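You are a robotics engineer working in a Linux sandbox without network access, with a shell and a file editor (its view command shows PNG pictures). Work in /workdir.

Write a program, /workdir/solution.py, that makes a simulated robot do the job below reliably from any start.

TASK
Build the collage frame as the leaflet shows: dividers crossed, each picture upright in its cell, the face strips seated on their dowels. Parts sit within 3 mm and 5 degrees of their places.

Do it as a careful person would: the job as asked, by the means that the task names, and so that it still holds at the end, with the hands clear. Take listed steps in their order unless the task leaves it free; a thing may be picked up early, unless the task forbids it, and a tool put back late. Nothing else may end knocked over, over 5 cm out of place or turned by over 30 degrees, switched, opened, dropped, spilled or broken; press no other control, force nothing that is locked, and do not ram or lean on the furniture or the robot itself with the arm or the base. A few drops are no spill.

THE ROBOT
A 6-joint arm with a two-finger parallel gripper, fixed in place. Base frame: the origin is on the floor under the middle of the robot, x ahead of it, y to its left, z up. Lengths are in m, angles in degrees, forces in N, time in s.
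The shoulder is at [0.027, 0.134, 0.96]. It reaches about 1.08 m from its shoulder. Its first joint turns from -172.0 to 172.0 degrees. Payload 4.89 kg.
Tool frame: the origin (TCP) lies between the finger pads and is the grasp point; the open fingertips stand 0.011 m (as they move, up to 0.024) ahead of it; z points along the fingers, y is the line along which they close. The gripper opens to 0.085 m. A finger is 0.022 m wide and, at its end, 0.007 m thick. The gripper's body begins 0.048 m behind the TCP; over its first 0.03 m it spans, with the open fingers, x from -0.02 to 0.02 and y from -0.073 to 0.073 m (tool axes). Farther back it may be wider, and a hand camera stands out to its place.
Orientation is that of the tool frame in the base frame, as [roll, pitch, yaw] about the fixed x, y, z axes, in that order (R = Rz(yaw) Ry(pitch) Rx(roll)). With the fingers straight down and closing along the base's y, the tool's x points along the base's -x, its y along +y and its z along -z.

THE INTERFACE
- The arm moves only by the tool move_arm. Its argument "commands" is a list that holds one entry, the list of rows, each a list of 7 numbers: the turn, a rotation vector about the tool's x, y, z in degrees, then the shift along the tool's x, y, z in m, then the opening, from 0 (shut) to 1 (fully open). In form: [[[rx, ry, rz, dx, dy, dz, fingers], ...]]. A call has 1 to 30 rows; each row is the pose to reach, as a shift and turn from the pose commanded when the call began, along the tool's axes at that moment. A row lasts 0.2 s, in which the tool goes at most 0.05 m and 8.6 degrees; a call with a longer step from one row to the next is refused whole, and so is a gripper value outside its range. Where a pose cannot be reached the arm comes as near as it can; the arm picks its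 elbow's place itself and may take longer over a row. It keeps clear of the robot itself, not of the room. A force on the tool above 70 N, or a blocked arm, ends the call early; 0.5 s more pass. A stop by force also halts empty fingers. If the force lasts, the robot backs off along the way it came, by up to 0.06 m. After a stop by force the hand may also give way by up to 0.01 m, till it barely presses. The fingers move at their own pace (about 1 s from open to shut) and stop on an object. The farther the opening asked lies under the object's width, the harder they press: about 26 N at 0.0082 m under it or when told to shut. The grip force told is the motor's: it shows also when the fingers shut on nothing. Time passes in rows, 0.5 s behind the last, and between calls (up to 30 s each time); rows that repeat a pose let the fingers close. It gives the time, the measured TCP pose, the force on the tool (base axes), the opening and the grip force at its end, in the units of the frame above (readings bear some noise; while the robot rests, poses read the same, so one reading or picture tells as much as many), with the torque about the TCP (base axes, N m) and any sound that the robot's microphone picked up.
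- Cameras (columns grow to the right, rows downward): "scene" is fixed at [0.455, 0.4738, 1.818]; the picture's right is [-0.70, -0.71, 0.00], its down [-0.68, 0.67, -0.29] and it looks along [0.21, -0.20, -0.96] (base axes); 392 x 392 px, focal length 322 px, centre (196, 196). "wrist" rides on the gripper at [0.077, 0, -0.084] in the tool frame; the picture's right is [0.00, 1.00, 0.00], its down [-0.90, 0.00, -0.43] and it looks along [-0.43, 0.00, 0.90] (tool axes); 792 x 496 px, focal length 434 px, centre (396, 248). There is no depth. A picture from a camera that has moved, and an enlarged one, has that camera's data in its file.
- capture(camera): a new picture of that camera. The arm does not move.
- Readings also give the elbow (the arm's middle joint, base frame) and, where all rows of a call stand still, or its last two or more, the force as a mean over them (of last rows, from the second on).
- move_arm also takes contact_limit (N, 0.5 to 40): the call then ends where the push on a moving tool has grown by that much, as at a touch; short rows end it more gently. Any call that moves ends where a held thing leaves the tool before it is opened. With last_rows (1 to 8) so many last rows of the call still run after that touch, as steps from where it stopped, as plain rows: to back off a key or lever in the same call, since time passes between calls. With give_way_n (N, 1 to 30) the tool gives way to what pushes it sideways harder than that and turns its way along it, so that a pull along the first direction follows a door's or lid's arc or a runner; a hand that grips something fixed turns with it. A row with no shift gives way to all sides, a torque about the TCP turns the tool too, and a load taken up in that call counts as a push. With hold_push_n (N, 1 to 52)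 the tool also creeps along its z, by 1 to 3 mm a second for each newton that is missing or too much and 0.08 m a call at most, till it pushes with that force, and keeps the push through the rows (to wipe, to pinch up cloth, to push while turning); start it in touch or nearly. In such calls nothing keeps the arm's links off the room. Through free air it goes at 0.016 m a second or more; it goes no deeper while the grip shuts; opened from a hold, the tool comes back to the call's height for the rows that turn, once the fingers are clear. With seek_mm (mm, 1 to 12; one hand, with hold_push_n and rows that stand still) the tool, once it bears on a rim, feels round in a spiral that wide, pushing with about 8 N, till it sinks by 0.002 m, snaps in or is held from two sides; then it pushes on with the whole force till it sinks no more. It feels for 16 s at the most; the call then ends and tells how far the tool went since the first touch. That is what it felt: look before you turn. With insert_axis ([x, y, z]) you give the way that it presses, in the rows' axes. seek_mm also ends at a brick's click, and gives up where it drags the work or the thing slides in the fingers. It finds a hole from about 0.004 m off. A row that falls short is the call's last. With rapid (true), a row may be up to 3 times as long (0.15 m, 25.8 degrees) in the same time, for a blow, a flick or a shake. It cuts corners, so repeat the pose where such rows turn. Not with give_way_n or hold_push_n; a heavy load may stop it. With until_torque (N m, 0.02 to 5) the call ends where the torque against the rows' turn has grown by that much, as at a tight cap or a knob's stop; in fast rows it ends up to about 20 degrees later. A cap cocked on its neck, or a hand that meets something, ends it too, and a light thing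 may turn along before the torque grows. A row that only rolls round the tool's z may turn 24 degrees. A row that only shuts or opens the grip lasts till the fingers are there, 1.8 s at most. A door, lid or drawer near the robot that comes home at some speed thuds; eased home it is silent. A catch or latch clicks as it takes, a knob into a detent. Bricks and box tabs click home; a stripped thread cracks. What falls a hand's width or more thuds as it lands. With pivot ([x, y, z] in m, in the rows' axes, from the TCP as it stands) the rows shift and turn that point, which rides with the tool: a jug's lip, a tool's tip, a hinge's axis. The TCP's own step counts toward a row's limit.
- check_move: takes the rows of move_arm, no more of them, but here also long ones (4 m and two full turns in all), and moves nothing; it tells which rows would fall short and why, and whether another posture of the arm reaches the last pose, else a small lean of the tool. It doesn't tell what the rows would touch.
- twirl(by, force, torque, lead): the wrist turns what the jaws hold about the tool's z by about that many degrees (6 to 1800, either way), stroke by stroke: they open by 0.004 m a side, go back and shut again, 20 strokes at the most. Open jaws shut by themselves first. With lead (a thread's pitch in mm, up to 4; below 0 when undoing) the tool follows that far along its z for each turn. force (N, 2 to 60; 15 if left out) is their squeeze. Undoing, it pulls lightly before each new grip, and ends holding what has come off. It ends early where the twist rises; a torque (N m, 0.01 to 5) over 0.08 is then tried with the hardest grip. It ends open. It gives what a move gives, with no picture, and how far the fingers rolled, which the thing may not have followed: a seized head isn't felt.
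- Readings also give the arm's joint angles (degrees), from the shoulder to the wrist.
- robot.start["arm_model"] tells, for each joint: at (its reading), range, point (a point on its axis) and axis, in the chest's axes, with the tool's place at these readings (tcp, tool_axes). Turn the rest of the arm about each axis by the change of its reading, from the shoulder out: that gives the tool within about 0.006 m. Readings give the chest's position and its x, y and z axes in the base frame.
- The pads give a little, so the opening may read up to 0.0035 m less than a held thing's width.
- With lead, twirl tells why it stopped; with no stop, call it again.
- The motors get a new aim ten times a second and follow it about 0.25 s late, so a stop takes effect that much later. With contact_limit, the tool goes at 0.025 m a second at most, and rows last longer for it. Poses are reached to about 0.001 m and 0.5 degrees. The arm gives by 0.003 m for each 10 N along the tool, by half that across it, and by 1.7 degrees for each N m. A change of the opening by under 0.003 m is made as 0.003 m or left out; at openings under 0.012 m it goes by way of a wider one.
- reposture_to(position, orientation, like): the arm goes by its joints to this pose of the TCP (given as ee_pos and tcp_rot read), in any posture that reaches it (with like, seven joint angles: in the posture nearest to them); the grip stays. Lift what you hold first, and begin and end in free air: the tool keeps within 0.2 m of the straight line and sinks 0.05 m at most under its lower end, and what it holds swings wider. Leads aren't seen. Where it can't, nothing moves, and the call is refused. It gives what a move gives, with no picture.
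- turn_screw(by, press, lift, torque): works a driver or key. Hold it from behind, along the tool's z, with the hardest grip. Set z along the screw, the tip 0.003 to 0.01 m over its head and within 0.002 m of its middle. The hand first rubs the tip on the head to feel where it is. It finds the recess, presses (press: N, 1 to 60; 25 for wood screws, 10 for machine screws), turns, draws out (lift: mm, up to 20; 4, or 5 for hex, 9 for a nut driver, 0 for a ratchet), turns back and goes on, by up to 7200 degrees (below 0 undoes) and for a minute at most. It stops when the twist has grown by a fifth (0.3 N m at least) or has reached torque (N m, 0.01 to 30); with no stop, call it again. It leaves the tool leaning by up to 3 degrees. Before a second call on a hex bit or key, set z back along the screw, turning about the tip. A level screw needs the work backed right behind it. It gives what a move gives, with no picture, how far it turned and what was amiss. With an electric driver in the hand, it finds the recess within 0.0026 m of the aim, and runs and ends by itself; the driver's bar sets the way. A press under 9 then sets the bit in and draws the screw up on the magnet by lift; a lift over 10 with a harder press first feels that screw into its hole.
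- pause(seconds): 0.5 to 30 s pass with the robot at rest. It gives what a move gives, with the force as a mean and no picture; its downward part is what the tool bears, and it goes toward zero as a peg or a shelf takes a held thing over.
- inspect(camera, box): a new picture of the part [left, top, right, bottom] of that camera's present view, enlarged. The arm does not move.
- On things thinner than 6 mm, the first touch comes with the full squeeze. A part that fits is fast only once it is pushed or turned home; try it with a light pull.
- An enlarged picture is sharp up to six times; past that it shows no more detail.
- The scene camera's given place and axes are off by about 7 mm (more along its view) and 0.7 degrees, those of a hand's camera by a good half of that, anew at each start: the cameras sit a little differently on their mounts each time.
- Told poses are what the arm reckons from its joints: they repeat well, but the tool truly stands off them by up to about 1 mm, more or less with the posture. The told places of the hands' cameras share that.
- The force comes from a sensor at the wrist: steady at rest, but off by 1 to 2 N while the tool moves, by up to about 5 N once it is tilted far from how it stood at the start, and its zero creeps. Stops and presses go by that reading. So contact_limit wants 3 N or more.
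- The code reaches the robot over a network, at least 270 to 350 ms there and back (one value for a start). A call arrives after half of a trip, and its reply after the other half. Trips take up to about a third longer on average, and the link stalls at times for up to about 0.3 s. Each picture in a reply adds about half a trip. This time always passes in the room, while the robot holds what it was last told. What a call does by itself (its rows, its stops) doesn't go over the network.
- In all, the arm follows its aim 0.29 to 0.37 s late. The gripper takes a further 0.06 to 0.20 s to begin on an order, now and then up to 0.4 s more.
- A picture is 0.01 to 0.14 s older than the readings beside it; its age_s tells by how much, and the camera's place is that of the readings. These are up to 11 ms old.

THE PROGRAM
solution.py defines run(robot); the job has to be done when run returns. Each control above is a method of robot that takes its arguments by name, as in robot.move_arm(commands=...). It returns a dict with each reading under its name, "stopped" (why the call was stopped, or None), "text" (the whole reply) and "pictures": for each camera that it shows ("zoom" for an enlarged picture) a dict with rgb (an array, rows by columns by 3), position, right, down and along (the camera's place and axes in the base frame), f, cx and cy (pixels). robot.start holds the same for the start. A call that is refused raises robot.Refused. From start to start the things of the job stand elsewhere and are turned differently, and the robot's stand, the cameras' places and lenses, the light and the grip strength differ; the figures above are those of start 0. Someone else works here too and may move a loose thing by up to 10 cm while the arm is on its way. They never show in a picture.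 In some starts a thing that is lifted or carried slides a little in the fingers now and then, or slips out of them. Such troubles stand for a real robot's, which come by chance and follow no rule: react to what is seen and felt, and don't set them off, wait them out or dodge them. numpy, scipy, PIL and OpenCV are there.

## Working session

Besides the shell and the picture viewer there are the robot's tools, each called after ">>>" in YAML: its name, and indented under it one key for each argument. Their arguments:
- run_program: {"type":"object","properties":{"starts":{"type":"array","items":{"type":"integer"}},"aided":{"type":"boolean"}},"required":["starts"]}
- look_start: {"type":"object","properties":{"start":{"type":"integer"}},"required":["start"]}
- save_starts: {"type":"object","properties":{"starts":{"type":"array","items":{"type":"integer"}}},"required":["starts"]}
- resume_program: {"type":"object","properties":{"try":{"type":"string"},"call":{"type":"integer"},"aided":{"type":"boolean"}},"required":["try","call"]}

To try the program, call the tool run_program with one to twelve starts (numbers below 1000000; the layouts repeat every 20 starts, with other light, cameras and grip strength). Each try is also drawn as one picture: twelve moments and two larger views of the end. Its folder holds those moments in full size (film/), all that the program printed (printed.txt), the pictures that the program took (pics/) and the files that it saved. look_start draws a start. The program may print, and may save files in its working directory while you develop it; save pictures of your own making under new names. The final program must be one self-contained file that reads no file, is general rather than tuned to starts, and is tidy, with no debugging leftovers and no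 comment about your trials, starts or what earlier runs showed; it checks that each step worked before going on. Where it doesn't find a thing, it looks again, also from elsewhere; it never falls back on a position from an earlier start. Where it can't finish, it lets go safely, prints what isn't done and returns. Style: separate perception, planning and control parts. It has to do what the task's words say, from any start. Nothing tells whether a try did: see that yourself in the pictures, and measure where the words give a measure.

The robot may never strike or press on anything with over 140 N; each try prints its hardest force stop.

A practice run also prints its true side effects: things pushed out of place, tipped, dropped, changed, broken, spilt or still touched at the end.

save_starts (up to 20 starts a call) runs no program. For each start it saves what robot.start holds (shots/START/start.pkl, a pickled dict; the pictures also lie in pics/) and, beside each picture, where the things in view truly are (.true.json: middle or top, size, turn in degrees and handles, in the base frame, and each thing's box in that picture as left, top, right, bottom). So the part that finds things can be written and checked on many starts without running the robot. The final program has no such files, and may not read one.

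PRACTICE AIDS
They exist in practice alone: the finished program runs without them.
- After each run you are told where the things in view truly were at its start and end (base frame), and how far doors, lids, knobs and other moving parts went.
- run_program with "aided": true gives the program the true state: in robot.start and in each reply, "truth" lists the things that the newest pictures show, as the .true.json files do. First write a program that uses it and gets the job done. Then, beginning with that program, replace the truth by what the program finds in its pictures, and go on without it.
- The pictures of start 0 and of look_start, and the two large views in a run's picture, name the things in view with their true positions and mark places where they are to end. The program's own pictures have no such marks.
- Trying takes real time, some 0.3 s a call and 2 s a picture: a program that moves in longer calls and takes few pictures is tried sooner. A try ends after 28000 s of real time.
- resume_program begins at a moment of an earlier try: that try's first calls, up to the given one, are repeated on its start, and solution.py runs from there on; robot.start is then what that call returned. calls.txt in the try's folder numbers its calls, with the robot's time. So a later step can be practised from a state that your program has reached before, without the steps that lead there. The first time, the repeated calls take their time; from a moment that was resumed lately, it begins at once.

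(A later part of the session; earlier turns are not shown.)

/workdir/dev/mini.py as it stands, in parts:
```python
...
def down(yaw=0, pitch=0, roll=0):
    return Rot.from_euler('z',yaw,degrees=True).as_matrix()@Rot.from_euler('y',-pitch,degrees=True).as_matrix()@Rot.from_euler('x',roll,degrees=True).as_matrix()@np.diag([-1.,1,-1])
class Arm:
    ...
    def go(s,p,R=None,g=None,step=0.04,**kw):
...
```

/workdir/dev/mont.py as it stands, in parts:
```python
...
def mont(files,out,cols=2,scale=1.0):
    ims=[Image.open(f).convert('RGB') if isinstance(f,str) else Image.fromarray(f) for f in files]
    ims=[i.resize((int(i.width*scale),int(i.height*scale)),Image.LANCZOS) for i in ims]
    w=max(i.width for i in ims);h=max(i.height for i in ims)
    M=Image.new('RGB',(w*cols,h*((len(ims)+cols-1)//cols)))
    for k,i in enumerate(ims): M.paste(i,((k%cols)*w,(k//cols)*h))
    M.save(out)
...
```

```bash
cd /workdir
cat dev/mini.py > solution.py; cat >> solution.py <<'E'
def run(robot):
    a=Arm(robot); out={}
    cam=np.array([0.0775,0,-0.081]); ax=np.array([-0.43,0,0.903])
    def look(name,C,yaw,pitch,dist,zoom,up=0):
        R=down(yaw,pitch); 
        d=Rot.from_euler('y',up,degrees=True).as_matrix()@ax
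        p=np.array(C)-R@(cam+d*dist)
        a.go(np.r_[a.p[:2],max(a.p[2],0.86)]); a.go(np.r_[p[:2],max(p[2],0.86)],R); a.go(p)
        v=248+434*np.tan(np.radians(-up)); w=396/zoom; h=248/zoom
        out[name]=robot.inspect(camera='wrist',box=[396-w,v-h,396+w,v+h])['pictures']['zoom']
    look('slot_top',[0.715,0.218-0.091,0.769],0,-25,0.17,2.5)
    look('slot_side',[0.715,0.218-0.091,0.762],-90,20,0.2,2.5)
    look('slot_top2',[0.715-0.073,0.218+0.03,0.769],0,-25,0.17,4)
    look('ldiv',[0.575,0.218+0.03,0.756],0,35,0.22,5)
    look('ldivend',[0.575,0.218+0.085,0.756],0,35,0.22,5)
    look('sdiv',[0.532,0.587,0.756],0,35,0.22,4)
    look('strip_end',[0.61,0.406,0.768],-20,40,0.25,5)
    look('strip_end2',[0.61,0.406,0.768],-45,30,0.25,5)
    look('strip_top',[0.64,0.406,0.768],0,-25,0.2,3)
    look('strip_in',[0.66,0.61,0.768],-70,30,0.25,3)
    look('rails',[0.715,0.51,0.76],0,-10,0.3,1.01)
    look('holders',[0.55,0.35,0.75],0,-20,0.35,1.01)
    pickle.dump(out,open('out.pkl','wb'))
E
```

```text
(no output)
```

>>> run_program:
  starts: [0]
  aided: true

```text
start 0: the program ran to its end; ended at 74 s after 48 calls; force stops 0; side effects: none; picture: runs/006_start0/film.png
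truly, at the start (base frame, m): long divider middle [0.575, 0.218, 0.756], turned -90.0 degrees; long divider middle [0.52, 0.299, 0.756], turned -110.0 degrees; short divider middle [0.532, 0.587, 0.756], turned 85.0 degrees; short divider middle [0.679, 0.645, 0.756], turned -3.0 degrees; picture block middle [0.672, -0.2, 0.758], turned -75.0 degrees; picture block middle [0.526, 0.05, 0.758], turned 19.0 degrees; picture block middle [0.585, -0.112, 0.758], turned 75.0 degrees; picture block middle [0.775, 0.046, 0.758], turned 178.0 degrees; picture block middle [0.583, -0.221, 0.756], turned -117.0 degrees; picture block middle [0.859, -0.155, 0.755], turned 178.0 degrees; picture block middle [0.746, -0.067, 0.758], turned -114.0 degrees; picture block middle [0.653, 0.01, 0.758], turned -49.0 degrees; picture block middle [0.854, -0.041, 0.756], turned -139.0 degrees; long face strip middle [0.715, 0.406, 0.764], turned 0.0 degrees; short face strip middle [0.715, 0.474, 0.764], turned 0.0 degrees; long face strip middle [0.715, 0.61, 0.764], turned 0.0 degrees
truly, at the end (base frame, m): long divider middle [0.575, 0.218, 0.756], turned -90.0 degrees; long divider middle [0.52, 0.299, 0.756], turned -110.0 degrees; short divider middle [0.532, 0.587, 0.756], turned 85.0 degrees; short divider middle [0.679, 0.645, 0.756], turned -3.0 degrees; picture block middle [0.526, 0.05, 0.758], turned 19.0 degrees; picture block middle [0.585, -0.112, 0.758], turned 75.0 degrees; picture block middle [0.775, 0.046, 0.758], turned 178.0 degrees; picture block middle [0.746, -0.067, 0.758], turned -114.0 degrees; picture block middle [0.653, 0.01, 0.758], turned -49.0 degrees; long face strip middle [0.715, 0.406, 0.764], turned 0.0 degrees; short face strip middle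 [0.715, 0.474, 0.764], turned 0.0 degrees; long face strip middle [0.715, 0.61, 0.764], turned 0.0 degrees; short face strip middle [0.715, 0.542, 0.764], turned 0.0 degrees; collage case middle [0.725, 0.218, 0.759], turned -90.0 degrees; collage job board middle [0.68, 0.218, 0.75], turned -90.0 degrees; leaflet middle [0.993, 0.259, 0.873], turned -88.0 degrees
  0.1   0.16] None 37.5 [54.6, 38.7, 0.0, 98.6, 159.4, 117.7, 49.2] []
go [0.4505 0.587  0.86  ] err mm [-0.01 -0.3   0.5 ] rot [-0.09  0.1   0.16] None 39.4 [54.6, 36.9, 0.0, 98.3, 157.4, 117.7, 49.2] []
go [0.501  0.4457 0.86  ] err mm [-0.17  0.12  0.8 ] rot [ 0.14 -0.   -0.08] None 41.4 [46.1, 32.0, 0.0, 109.5, 160.1, 126.1, 60.0] []
go [0.501  0.4457 0.8596] err mm [-0.27  0.32  0.9 ] rot [ 0.14 -0.   -0.08] None 42.9 [46.1, 32.0, 0.0, 109.4, 160.1, 126.1, 59.9] []
go [0.501  0.4457 0.86  ] err mm [-0.27  0.32  0.5 ] rot [ 0.14 -0.   -0.08] None 44.8 [46.1, 32.0, 0.0, 109.4, 160.1, 126.1, 59.9] []
go [0.5405 0.4755 0.8784] err mm [-0.15  0.05  0.44] rot [ 0.05  0.1  -0.09] None 46.9 [43.6, 35.6, 0.0, 88.3, 124.7, 119.9, 88.3] []
go [0.5405 0.4755 0.8784] err mm [-0.15  0.05  0.54] rot [-0.1   0.1  -0.17] None 48.3 [43.6, 35.6, 0.0, 88.3, 124.7, 119.9, 88.2] []
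go [0.5405 0.4755 0.8784] err mm [-0.15  0.05  0.54] rot [-0.1   0.1  -0.17] None 50.2 [43.6, 35.6, 0.0, 88.3, 124.7, 119.9, 88.2] []
go [0.6744 0.406  0.8619] err mm [-0.49  0.    0.94] rot [-0.2 -0.   0. ] None 53.2 [20.1, 53.0, 0.0, 50.7, 80.2, 81.5, 18.4] []
go [0.6744 0.406  0.8619] err mm [-0.49  0.    0.94] rot [-0.1 -0.   0. ] None 54.6 [20.1, 53.1, 0.0, 50.7, 80.1, 81.5, 18.4] []
go [0.6744 0.406  0.8619] err mm [-0.49  0.    0.94] rot [-0.1 -0.   0. ] None 56.5 [20.1, 53.1, 0.0, 50.7, 80.1, 81.5, 18.4] []
go [0.6264 0.7024 0.8784] err mm [  7.74 -55.22  -3.46] rot [ -0.88   8.78 -12.98] None 59.8 [44.8, 77.5, 0.0, 2.9, 71.1, 109.1, 103.4] []
go [0.6264 0.7024 0.8784] err mm [  7.64 -55.42  -2.96] rot [ -0.88   8.78 -12.98] None 61.2 [44.8, 77.7, 0.0, 2.4, 70.8, 109.1, 103.4] []
go [0.6264 0.7024 0.8784] err mm [  7.74 -55.42  -3.06] rot [ -0.88   8.78 -12.98] None 63.1 [44.8, 77.7, 0.0, 2.4, 70.8, 109.1, 103.4] []
go [0.6973 0.51   0.956 ] err mm [ 55.44 -42.8  -37.56] rot [ -4.22   8.31 -12.7 ] None 66.5 [21.9, 73.0, 0.0, 3.6, 60.3, 80.1, 8.0] []
go [0.6973 0.51   0.956 ] err mm [ 55.24 -42.8  -37.56] rot [ -4.23   8.41 -12.6 ] None 67.9 [21.9, 73.0, 0.0, 3.6, 60.2, 80.1, 8.1] []
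go [0.6973 0.51   0.956 ] err mm [ 55.24 -42.8  -37.56] rot [ -4.23   8.41 -12.6 ] None 69.9 [21.9, 73.0, 0.0, 3.6, 60.2, 80.1, 8.1] []
go [0.5618 0.35   0.9958] err mm [ 96.51 -71.1  -40.04] rot [ -2.06   8.3  -13.09] None 72.3 [11.0, 40.9, 0.0, 58.8, 71.8, 83.8, -3.5] []
go [0.5618 0.35   0.9958] err mm [ 96.61 -70.8  -40.04] rot [ -1.96   8.29 -13.1 ] None 73.8 [11.0, 40.9, 0.0, 58.7, 71.8, 83.8, -3.5] []
```

```bash
cd /workdir && cat > dev/rect.py <<'E'
import pickle,numpy as np,cv2
from scipy.spatial.transform import Rotation as Rot
X=np.load('/workdir/dev/cal0.npy')[:6]; X[5]=0.004
def cam(p,x=X):
    R=np.array([p['right'],p['down'],p['along']]).T
    u,_,vt=np.linalg.svd(R);R=u@vt
    return R@Rot.from_rotvec(x[:3]).as_matrix(), p['position']+R@x[3:6]
def proj(p,P):
    R,t=cam(p); q=(P-t)@R
    return q[...,:2]/q[...,2:]*p['f']+[p['cx']-.5,p['cy']-.5]
def rect(p,O,U,V,ur,vr,s=16,gam=0.6,tick=2):
    u=np.arange(ur[0]*s,ur[1]*s)/s; v=np.arange(vr[1]*s,vr[0]*s,-1)/s
    P=np.array(O)+1e-3*(u[None,:,None]*np.array(U)+v[:,None,None]*np.array(V))
    m=proj(p,P).astype(np.float32)
    im=cv2.remap(p['rgb'],m[...,0],m[...,1],cv2.INTER_CUBIC)
    im=(255*(im/255.)**gam).astype(np.uint8)
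    for a in range(ur[0],ur[1]):
        for b in range(vr[0],vr[1]):
            if a%tick==0 and b%tick==0: cv2.circle(im,((a-ur[0])*s,(vr[1]-b)*s),2 if a%10==0 and b%10==0 else 1,(255,0,0) if a%10==0 or b%10==0 else (0,255,255),-1)
    for a in range(ur[0],ur[1]):
        if a%10==0: cv2.putText(im,str(a),((a-ur[0])*s,12),0,.45,(255,255,0),1)
    for b in range(vr[0],vr[1]):
        if b%10==0: cv2.putText(im,str(b),(0,(vr[1]-b)*s),0,.45,(255,255,0),1)
    return im
E
python3 - <<'E'
import sys;sys.path.insert(0,'dev')
from rect import *; from mont import mont
o=pickle.load(open('runs/006_start0/out.pkl','rb'))
c,s=np.cos(np.radians(.32)),np.sin(np.radians(.32)); ex=np.array([c,s,0]);ey=np.array([-s,c,0]);ez=np.array([0,0,1.]);F=np.array([.7144,.2191,.769])
mont([rect(o['slot_top'],F,ex,-ey,(10,58),(84,116)),
rect(o['slot_side'],F-ey*.0915,ex,ez,(10,58),(-22,10)),
rect(o['slot_top2'],F,ey,-ex,(10,58),(64,96)),
rect(o['ldiv'],[.573-.0003,.219,.749],[0,-1,0],ez,(-54,-6),(-6,22)),
rect(o['sdiv'],[.532-.002-.001,.588,.749],[-np.cos(np.radians(85)),-np.sin(np.radians(85)),0],ez,(-8,40),(-6,22)),
rect(o['strip_end2'],[.715-.105-.0008,.407,.749],[-1,-1,0],ez,(-24,24),(0,32),gam=.5)],'v/a.png',2)
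E
```

```text
(no output)
```

View /workdir/v/a.png

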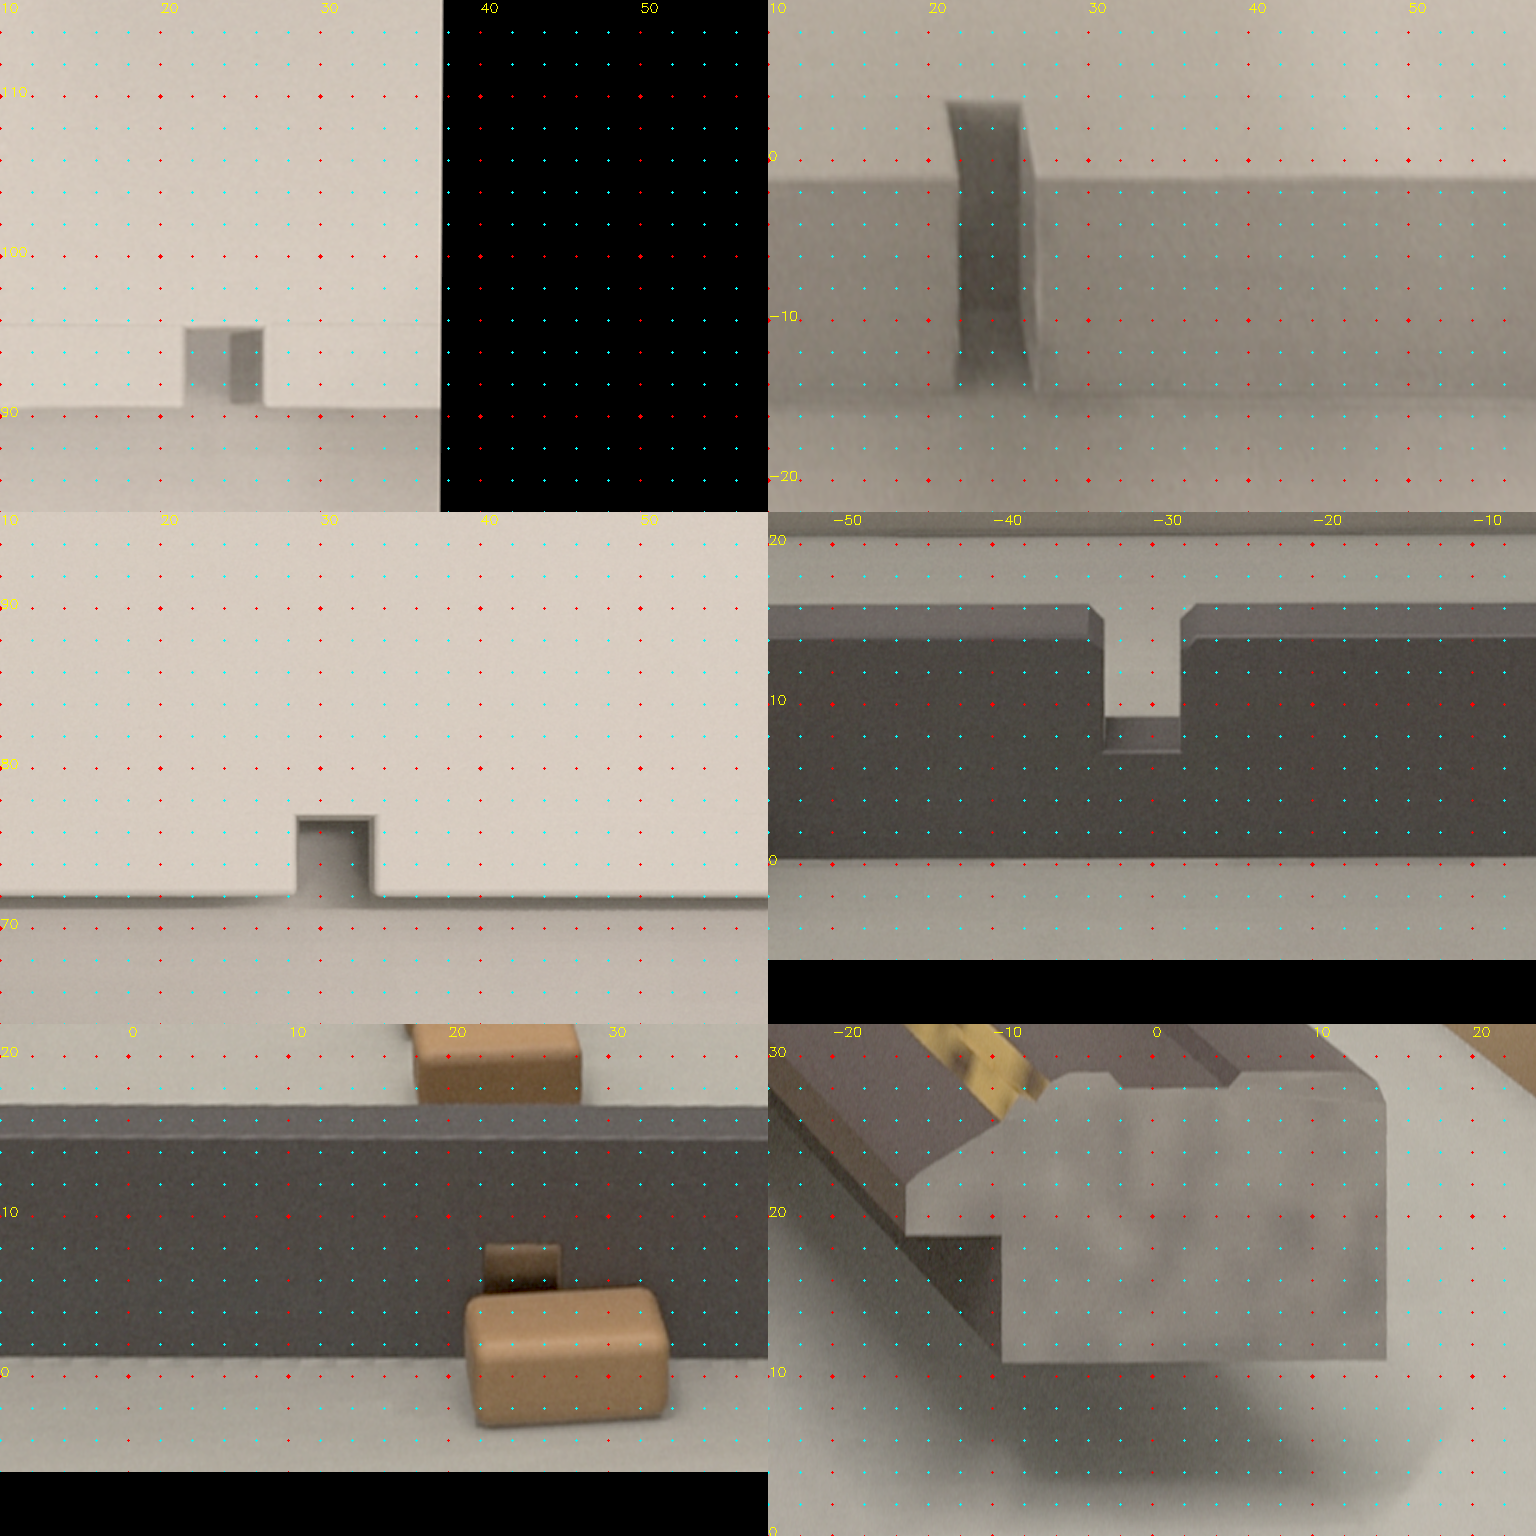

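```bash
cd /workdir
cat > dev/p1_pose.py <<'E'
# ======================================================================================
# Poses (4 x 4 matrices)
# ======================================================================================

X, Y, Z = np.eye(3)


def unit(v):
    return v / np.maximum(np.linalg.norm(v, axis=-1, keepdims=True), 1e-12)


def pose(rotation=None, position=(0.0, 0.0, 0.0)):
    result = np.eye(4)
    if rotation is not None:
        result[:3, :3] = rotation
    result[:3, 3] = position
    return result


def shift(x=0.0, y=0.0, z=0.0):
    return pose(position=(x, y, z))


def turn(axis, degrees):
    return pose(Rotation.from_rotvec(np.asarray(axis, float) * np.radians(degrees)).as_matrix())


def inverse(p):
    return pose(p[:3, :3].T, -p[:3, :3].T @ p[:3, 3])


def apply(p, points):
    return np.asarray(points, float) @ p[:3, :3].T + p[:3, 3]


def from_twist(twist):
    """The pose for [shift, rotation vector in radians]."""
    return pose(Rotation.from_rotvec(twist[3:]).as_matrix(), twist[:3])


def to_twist(p):
    return np.r_[p[:3, 3], Rotation.from_matrix(p[:3, :3]).as_rotvec()]


def gap(a, b):
    """Distance (m) and angle (degrees) between two poses."""
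    twist = to_twist(inverse(a) @ b)
    return np.linalg.norm(twist[:3]), np.degrees(np.linalg.norm(twist[3:]))


def blend(a, b, share):
    return a @ from_twist(to_twist(inverse(a) @ b) * share)


def raised(p, height):
    return shift(z=height) @ p


def heading_of(direction):
    return np.degrees(np.arctan2(direction[1], direction[0]))


def lean_of(direction):
    """Degrees between a unit vector and straight up."""
    return np.degrees(np.arccos(np.clip(direction[2], -1.0, 1.0)))


# Fingers down and closing along y; the hand camera is then on the -x side and looks along +x.
DOWN = np.diag([-1.0, 1.0, -1.0, 1.0])


def hand_turn(heading=0.0, pitch=0.0, roll=0.0):
    """Orientation of the tool; a positive pitch swings the fingers along the heading."""
    return turn(Z, heading) @ turn(Y, -pitch) @ turn(X, roll) @ DOWN


E
cat > dev/p4_kin.py <<'E'
class Kinematics:
    """Closed-form kinematics of the arm, with its lengths taken from the robot's own model."""

    def __init__(self, start):
        model = start["arm_model"]
        real = [0, 1, 3, 4, 5, 6]
        points = np.array(model["point"])[real] + start["chest position"]
        axes = np.array(model["axis"])[real]
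        tcp = np.array(model["tcp"]) + start["chest position"]
        side = unit(axes[1])
        in_plane = points - np.outer((points - points[0]) @ side, side)
        self.base = points[0]
        self.offset = (points[5] - points[0]) @ side
        self.upper = np.linalg.norm(in_plane[2] - in_plane[1])
        self.fore = np.linalg.norm(in_plane[3] - in_plane[2])
        self.link = (points[5] - points[4]) @ -axes[4]
        self.hand = (tcp - points[4]) @ axes[5]
        self.limits = np.array(model["range"])[real] + [4.0, -4.0]
        self.limits[2, 0] = 14.0

    def joints(self, tool):
        """Joint angles (degrees) of the elbow-up posture, or None out of reach."""
        x, z = tool[:3, 0], tool[:3, 2]
        wrist = tool[:3, 3] - self.hand * z - self.base
        radius = np.hypot(wrist[0], wrist[1])
        if radius < self.offset + 0.12:
            return None
        pan = np.arctan2(wrist[1], wrist[0]) - np.arcsin(self.offset / radius)
        out, side = np.array([np.cos(pan), np.sin(pan), 0.0]), np.array([-np.sin(pan), np.cos(pan), 0.0])
        if abs(z @ side) > 0.93:
            return None
        link = unit(np.cross(z, side))
        reach, height = (wrist - self.link * link) @ out, (wrist - self.link * link)[2]
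        cosine = (reach ** 2 + height ** 2 - self.upper ** 2 - self.fore ** 2) / (2 * self.upper * self.fore)
        if abs(cosine) > 1.0:
            return None
        elbow = np.arccos(cosine)
        lift = np.arctan2(reach, height) - np.arctan2(self.fore * np.sin(elbow), self.upper + self.fore * cosine)
        bend = lift + elbow + np.arctan2(link[2], link @ out)
        roll = np.arctan2(-x @ np.cross(z, link), -x @ link)
        angles = np.degrees([pan, lift, elbow, bend, np.arccos(-z @ side), roll])
        inside = np.all(angles >= self.limits[:, 0]) and np.all(angles <= self.limits[:, 1])
        return angles if inside else None

    def forward(self, angles):
        """The tool's pose, and the middles of the arm's bulky joints near the hand."""
        pan, lift, elbow, bend, swing, roll = np.radians(angles)
        out, side = np.array([np.cos(pan), np.sin(pan), 0.0]), np.array([-np.sin(pan), np.cos(pan), 0.0])
        forearm_end = (self.base + self.upper * (np.sin(lift) * out + np.cos(lift) * Z)
                       + self.fore * (np.sin(lift + elbow) * out + np.cos(lift + elbow) * Z))
        rise = bend - lift - elbow
        link = np.cos(rise) * out + np.sin(rise) * Z
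        z = -np.cos(swing) * side + np.sin(swing) * np.cross(side, link)
        x = -np.cos(roll) * link - np.sin(roll) * np.cross(z, link)
        corner = forearm_end + self.offset * side
        wrist = corner + self.link * link
        tool = pose(np.column_stack([x, np.cross(z, x), z]), wrist + self.hand * z)
        return tool, np.array([forearm_end, corner, wrist, wrist + 0.07 * z])


E
cat > dev/p0_head.py <<'E'
"""Builds the collage frame: crossed dividers, nine picture blocks and four face strips."""

import itertools
from dataclasses import dataclass, field

import cv2
import numpy as np
from scipy import ndimage
from scipy.optimize import least_squares
from scipy.spatial import ConvexHull
from scipy.spatial.transform import Rotation

E
cat dev/p0_head.py dev/p1_pose.py dev/p4_kin.py > /tmp/k.py; cat >> /tmp/k.py <<'E'
import pickle
k=Kinematics(pickle.load(open('/workdir/shots/0/start.pkl','rb')));print(vars(k))
for o in pickle.load(open('/workdir/runs/005_start0/out.pkl','rb')):
    T=pose(Rotation.from_euler('xyz',o['tcp_rot'],degrees=True).as_matrix(),o['ee_pos'])
    q=k.joints(T); print(np.round(q-np.array(o['joint angles'])[[0,1,3,4,5,6]],1),np.round(gap(k.forward(q)[0],T),5))
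E
python3 /tmp/k.py; python3 -c "import mujoco" 
```

```text
{'base': array([0.06, 0.  , 0.96]), 'offset': np.float64(0.1339970545087346), 'upper': np.float64(0.4250009773106383), 'fore': np.float64(0.3919924837208828), 'link': np.float64(0.09995737000000002), 'hand': np.float64(0.24206071999999998), 'limits': array([[-166.,  166.],
       [ -91.,  108.],
       [  14.,  160.],
       [ -62.,  269.],
       [-166.,  166.],
       [-171.,  171.]])}Traceback (most recent call last):
  File "/tmp/k.py", line 152, in <module>
    T=pose(Rotation.from_euler('xyz',o['tcp_rot'],degrees=True).as_matrix(),o['ee_pos'])
                                     ~^^^^^^^^^^^
KeyError: 'tcp_rot'
```

```bash
cd /workdir && cat dev/p0_head.py dev/p1_pose.py dev/p4_kin.py > /tmp/k.py; cat >> /tmp/k.py <<'E'
import pickle
st=pickle.load(open('/workdir/shots/0/start.pkl','rb'))
k=Kinematics(st)
print(pickle.load(open('/workdir/runs/005_start0/out.pkl','rb'))[0].keys())
for p,h,j in [([0.7186,0.2243,0.9148],(60,-15,0),[11.7, 38.3, 70.8, 98.9, 101.5, -47.5]),([0.7081,0.1695,0.9065],(0,-10,20),[-4.1, 32.4, 83.1, 104.1, 70.6, -4.4]),([0.7114,0.2117,0.9148],(-120,-15,0),[2.2, 26.9, 94.5, 129.5, 77.4, 123.2]),([0.501,0.4457,0.86],(-20,40,0),[46.1, 32.0, 109.5, 160.1, 126.1, 60.0])]:
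    T=shift(*p)@hand_turn(*h)
    q=k.joints(T); print(np.round(q-j,1),np.round(gap(k.forward(q)[0],T),5))
E
python3 /tmp/k.py; python3 -c "import mujoco" 
```

```text
dict_keys(['stopped', 'text', 'taken', 'pictures'])
[ -0.1  -0.1   0.    0.  -22.7   0.1] [0. 0.]
[ 0.1  0.  -0.1 -0.  38.7  0.3] [0. 0.]
[-0.  -0.   0.1  0.1 25.3 -0.1] [0. 0.]
[ -0.    0.    0.    0.3 -72.1  -0.1] [0. 0.]
```

```bash
cd /workdir && sed -i 's/np.arccos(-z @ side)/np.arccos(z @ side)/; s/z = -np.cos(swing) \* side/z = np.cos(swing) * side/' dev/p4_kin.py && cat > dev/tmp_arm.py <<'E'
import pickle
def reading_pose(r): return pose(Rotation.from_euler("xyz", r["tcp_rot"], degrees=True).as_matrix(), r["ee_pos"])
class Arm:
    def __init__(s,robot):
        s.robot=robot; s.kin=Kinematics(robot.start); s.aim=reading_pose(robot.start); s.tool=s.aim; s.g=1.0
    def send(s,poses,**kw):
        for i in range(0,len(poses),30):
            ch=poses[i:i+30]; rows=[]
            for p in ch:
                t=to_twist(inverse(s.aim)@p); rows.append([*map(float,np.degrees(t[3:])),*map(float,t[:3]),s.g])
            r=s.robot.move_arm(commands=[rows],**kw); s.tool=reading_pose(r); s.aim=ch[-1]
            d,a=gap(s.aim,s.tool)
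            if d>.003 or a>1: s.aim=s.tool; print('off',d,a,r['stopped'])
        return r
    def go(s,T):
        q0,q1=s.kin.joints(s.aim),s.kin.joints(T)
        n=int(max(2,gap(s.aim,T)[0]/.04+1,np.abs(q1-q0).sum()/7+1)); P=[]
        for k in range(1,n+1):
            p=s.kin.forward(q0+(q1-q0)*k/n)[0]; c=p.copy(); c[:3,3]=s.aim[:3,3]+(T[:3,3]-s.aim[:3,3])*k/n
            P.append(c)
        return s.send(P+[T])
    def grip(s,g): s.g=g; return s.send([s.aim]*7)
CAM=np.array([.077,0,-.084]);AX=unit(np.array([-.43,0,.903]))
def view_pose(C,dist,h,tilt,roll=0):
    T=hand_turn(h,tilt-25.5,roll); T[:3,3]=np.array(C)-T[:3,:3]@(CAM+AX*dist); return T
E
cat dev/p0_head.py dev/p1_pose.py dev/p4_kin.py dev/tmp_arm.py > solution.py; cat >> solution.py <<'E'
def run(robot):
    a=Arm(robot); out={}; sc=robot.start['pictures']['scene']
    def zoom(name,half=55):
        d=apply(a.tool,[0.02,0,-0.075])-sc['position']; u,v=sc['cx']+sc['f']*(d@sc['right'])/(d@sc['along']),sc['cy']+sc['f']*(d@sc['down'])/(d@sc['along'])
        out[name]=(a.tool,robot.inspect(camera='scene',box=[u-half,v-half,u+half,v+half])['pictures']['zoom'],robot.capture(camera='wrist')['pictures']['wrist'])
    P=np.array([0.70,0.25,1.0]); n=unit(sc['position']-P+[.075,0,0])
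    z=unit(X-(X@n)*n)
    T=pose(np.column_stack([-n,np.cross(z,-n),z]),P); T2=T@turn(Z,90)
    T=T@turn(Z,180) if a.kin.joints(T) is None else T
    print(a.kin.joints(T),a.kin.joints(T2))
    a.go(T)
    for g in (1,.53,.35,.16,0.04):
        a.grip(g); zoom(f'yz{g}')
    a.go(T2); zoom('xz')
    pickle.dump(out,open('out.pkl','wb'))
E
```

```text
(no output)
```

>>> run_program:
  starts: [1]
  aided: true

```text
start 1: the program ran to its end; ended at 33 s after 20 calls; force stops 0; side effects: none; picture: runs/007_start1/film.png
truly, at the start (base frame, m): long divider middle [0.757, 0.074, 0.756], turned 0.0 degrees; long divider middle [0.635, 0.218, 0.756], turned -90.0 degrees; short divider middle [0.665, 0.498, 0.756], turned -90.0 degrees; short divider middle [0.63, 0.498, 0.756], turned -90.0 degrees; picture block middle [0.706, -0.069, 0.758], turned 122.0 degrees; picture block middle [0.919, 0.029, 0.758], turned 177.0 degrees; picture block middle [0.616, -0.014, 0.758], turned -149.0 degrees; picture block middle [0.953, -0.188, 0.756], turned 23.0 degrees; picture block middle [0.701, -0.216, 0.757], turned -105.0 degrees; picture block middle [0.838, -0.011, 0.758], turned -84.0 degrees; picture block middle [0.902, -0.067, 0.758], turned -94.0 degrees; picture block middle [0.607, -0.156, 0.756], turned 78.0 degrees; picture block middle [0.812, -0.087, 0.758], turned 148.0 degrees; long face strip middle [0.815, 0.406, 0.764], turned 0.0 degrees; short face strip middle [0.815, 0.474, 0.764], turned 0.0 degrees; long face strip middle [0.812, 0.625, 0.764], turned 173.0 degrees
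truly, at the end (base frame, m): long divider middle [0.757, 0.074, 0.756], turned 0.0 degrees; long divider middle [0.635, 0.218, 0.756], turned -90.0 degrees; short divider middle [0.665, 0.498, 0.756], turned -90.0 degrees; short divider middle [0.63, 0.498, 0.756], turned -90.0 degrees; picture block middle [0.706, -0.069, 0.758], turned 122.0 degrees; picture block middle [0.919, 0.029, 0.758], turned 177.0 degrees; picture block middle [0.616, -0.014, 0.758], turned -149.0 degrees; picture block middle [0.953, -0.188, 0.756], turned 23.0 degrees; picture block middle [0.701, -0.216, 0.757], turned -105.0 degrees; picture block middle [0.838, -0.011, 0.758], turned -84.0 degrees; picture block middle [0.902, -0.067, 0.758], turned -94.0 degrees; picture block middle [0.607, -0.156, 0.756], turned 78.0 degrees; picture block middle [0.812, -0.087, 0.758], turned 148.0 degrees; long face strip middle [0.815, 0.406, 0.764], turned 0.0 degrees; short face strip middle [0.815, 0.474, 0.764], turned 0.0 degrees; long face strip middle [0.812, 0.625, 0.764], turned 173.0 degrees
[ 15.51646816  52.43268349 106.69191394 261.35930226 105.42364017
  -2.08682914] [ 15.51646816  52.43268349 106.69191394 261.35930226 105.42364017
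  87.91317086]
```

```bash
cd /workdir && python3 - <<'E'
import sys;sys.path.insert(0,'dev')
import rect as R, numpy as np,pickle,cv2; from mont import mont
R.X[:]=0
o=pickle.load(open('runs/007_start1/out.pkl','rb'))
ims=[]
for k in ('yz1','yz0.35','yz0.04'):
    T,p,w=o[k]; ims.append(R.rect(p,T[:3,3],T[:3,1],-T[:3,2],(-90,90),(-40,170),s=3,tick=10,gam=.5))
T,p,w=o['xz']; ims.append(R.rect(p,T[:3,3],T[:3,0],-T[:3,2],(-60,120),(-40,170),s=3,tick=10,gam=.5))
mont(ims,'v/a.png',2)
mont([(255*(o[k][2]['rgb']/255.)**.5).astype(np.uint8) for k in ('yz1','yz0.53','yz0.35','yz0.04')],'v/b.png',2,.6)
E
```

```text
(no output)
```

View /workdir/v/a.png

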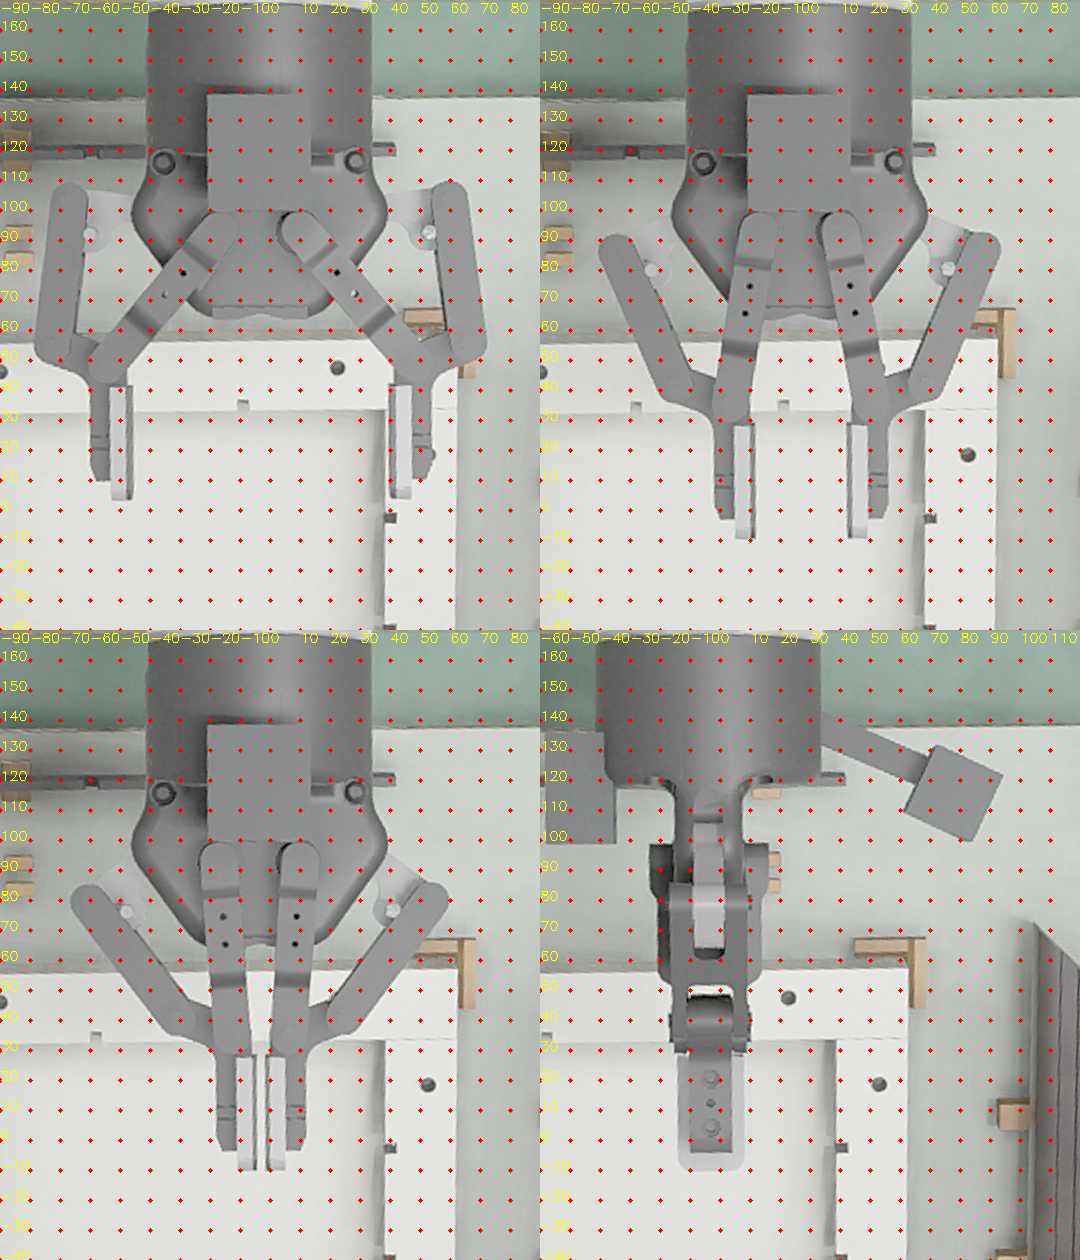

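View /workdir/v/b.png

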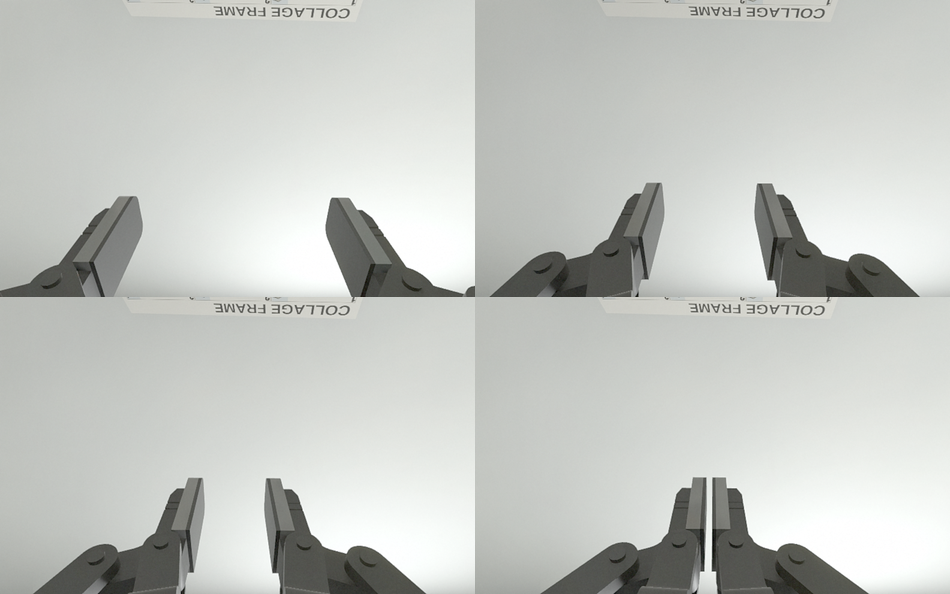

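```bash
cd /workdir
cat dev/p0_head.py dev/p1_pose.py dev/p4_kin.py dev/tmp_arm.py > solution.py; cat >> solution.py <<'E'
def run(robot):
    a=Arm(robot); out={'start':robot.start,'search':[],'cal':[],'survey':[],'truth':[]}
    s=[t for t in robot.start['truth'] if t['name']=='long face strip' and t['yaw']==0 and t['tilt']==0]
    s=min(s,key=lambda t:t['centre'][1])
    F=np.array([s['centre'][0],s['centre'][1]-.188,.769]); out['F']=F
    def shot(k,C,dist,h,tilt,roll=0):
        for dt in range(0,40,3):
            T=view_pose(C,dist,h,tilt+dt,roll)
            if a.kin.joints(T) is not None: break
        else: print('no',k,C); return
        a.go(T); r=robot.capture(camera='wrist'); out[k].append(r['pictures']['wrist']); out['truth']+=r.get('truth',[])
    shot('search',[.76,.17,.769],.5,0,15)
    shot('cal',F+[.02,0,0],.27,0,3)
    shot('cal',F,.24,90,22)
    shot('cal',F,.25,160,5)
    shot('cal',F,.22,0,38)
    shot('cal',F,.25,-100,15)
    for dx,ys in ((-.14,(-.36,-.12,.14,.40)),(.07,(.42,.2,-.2,-.38))):
        for dy in ys: shot('survey',F+[dx,dy,-.02],.36,0,12)
    pickle.dump(out,open('out.pkl','wb'))
E
```

```text
(no output)
```

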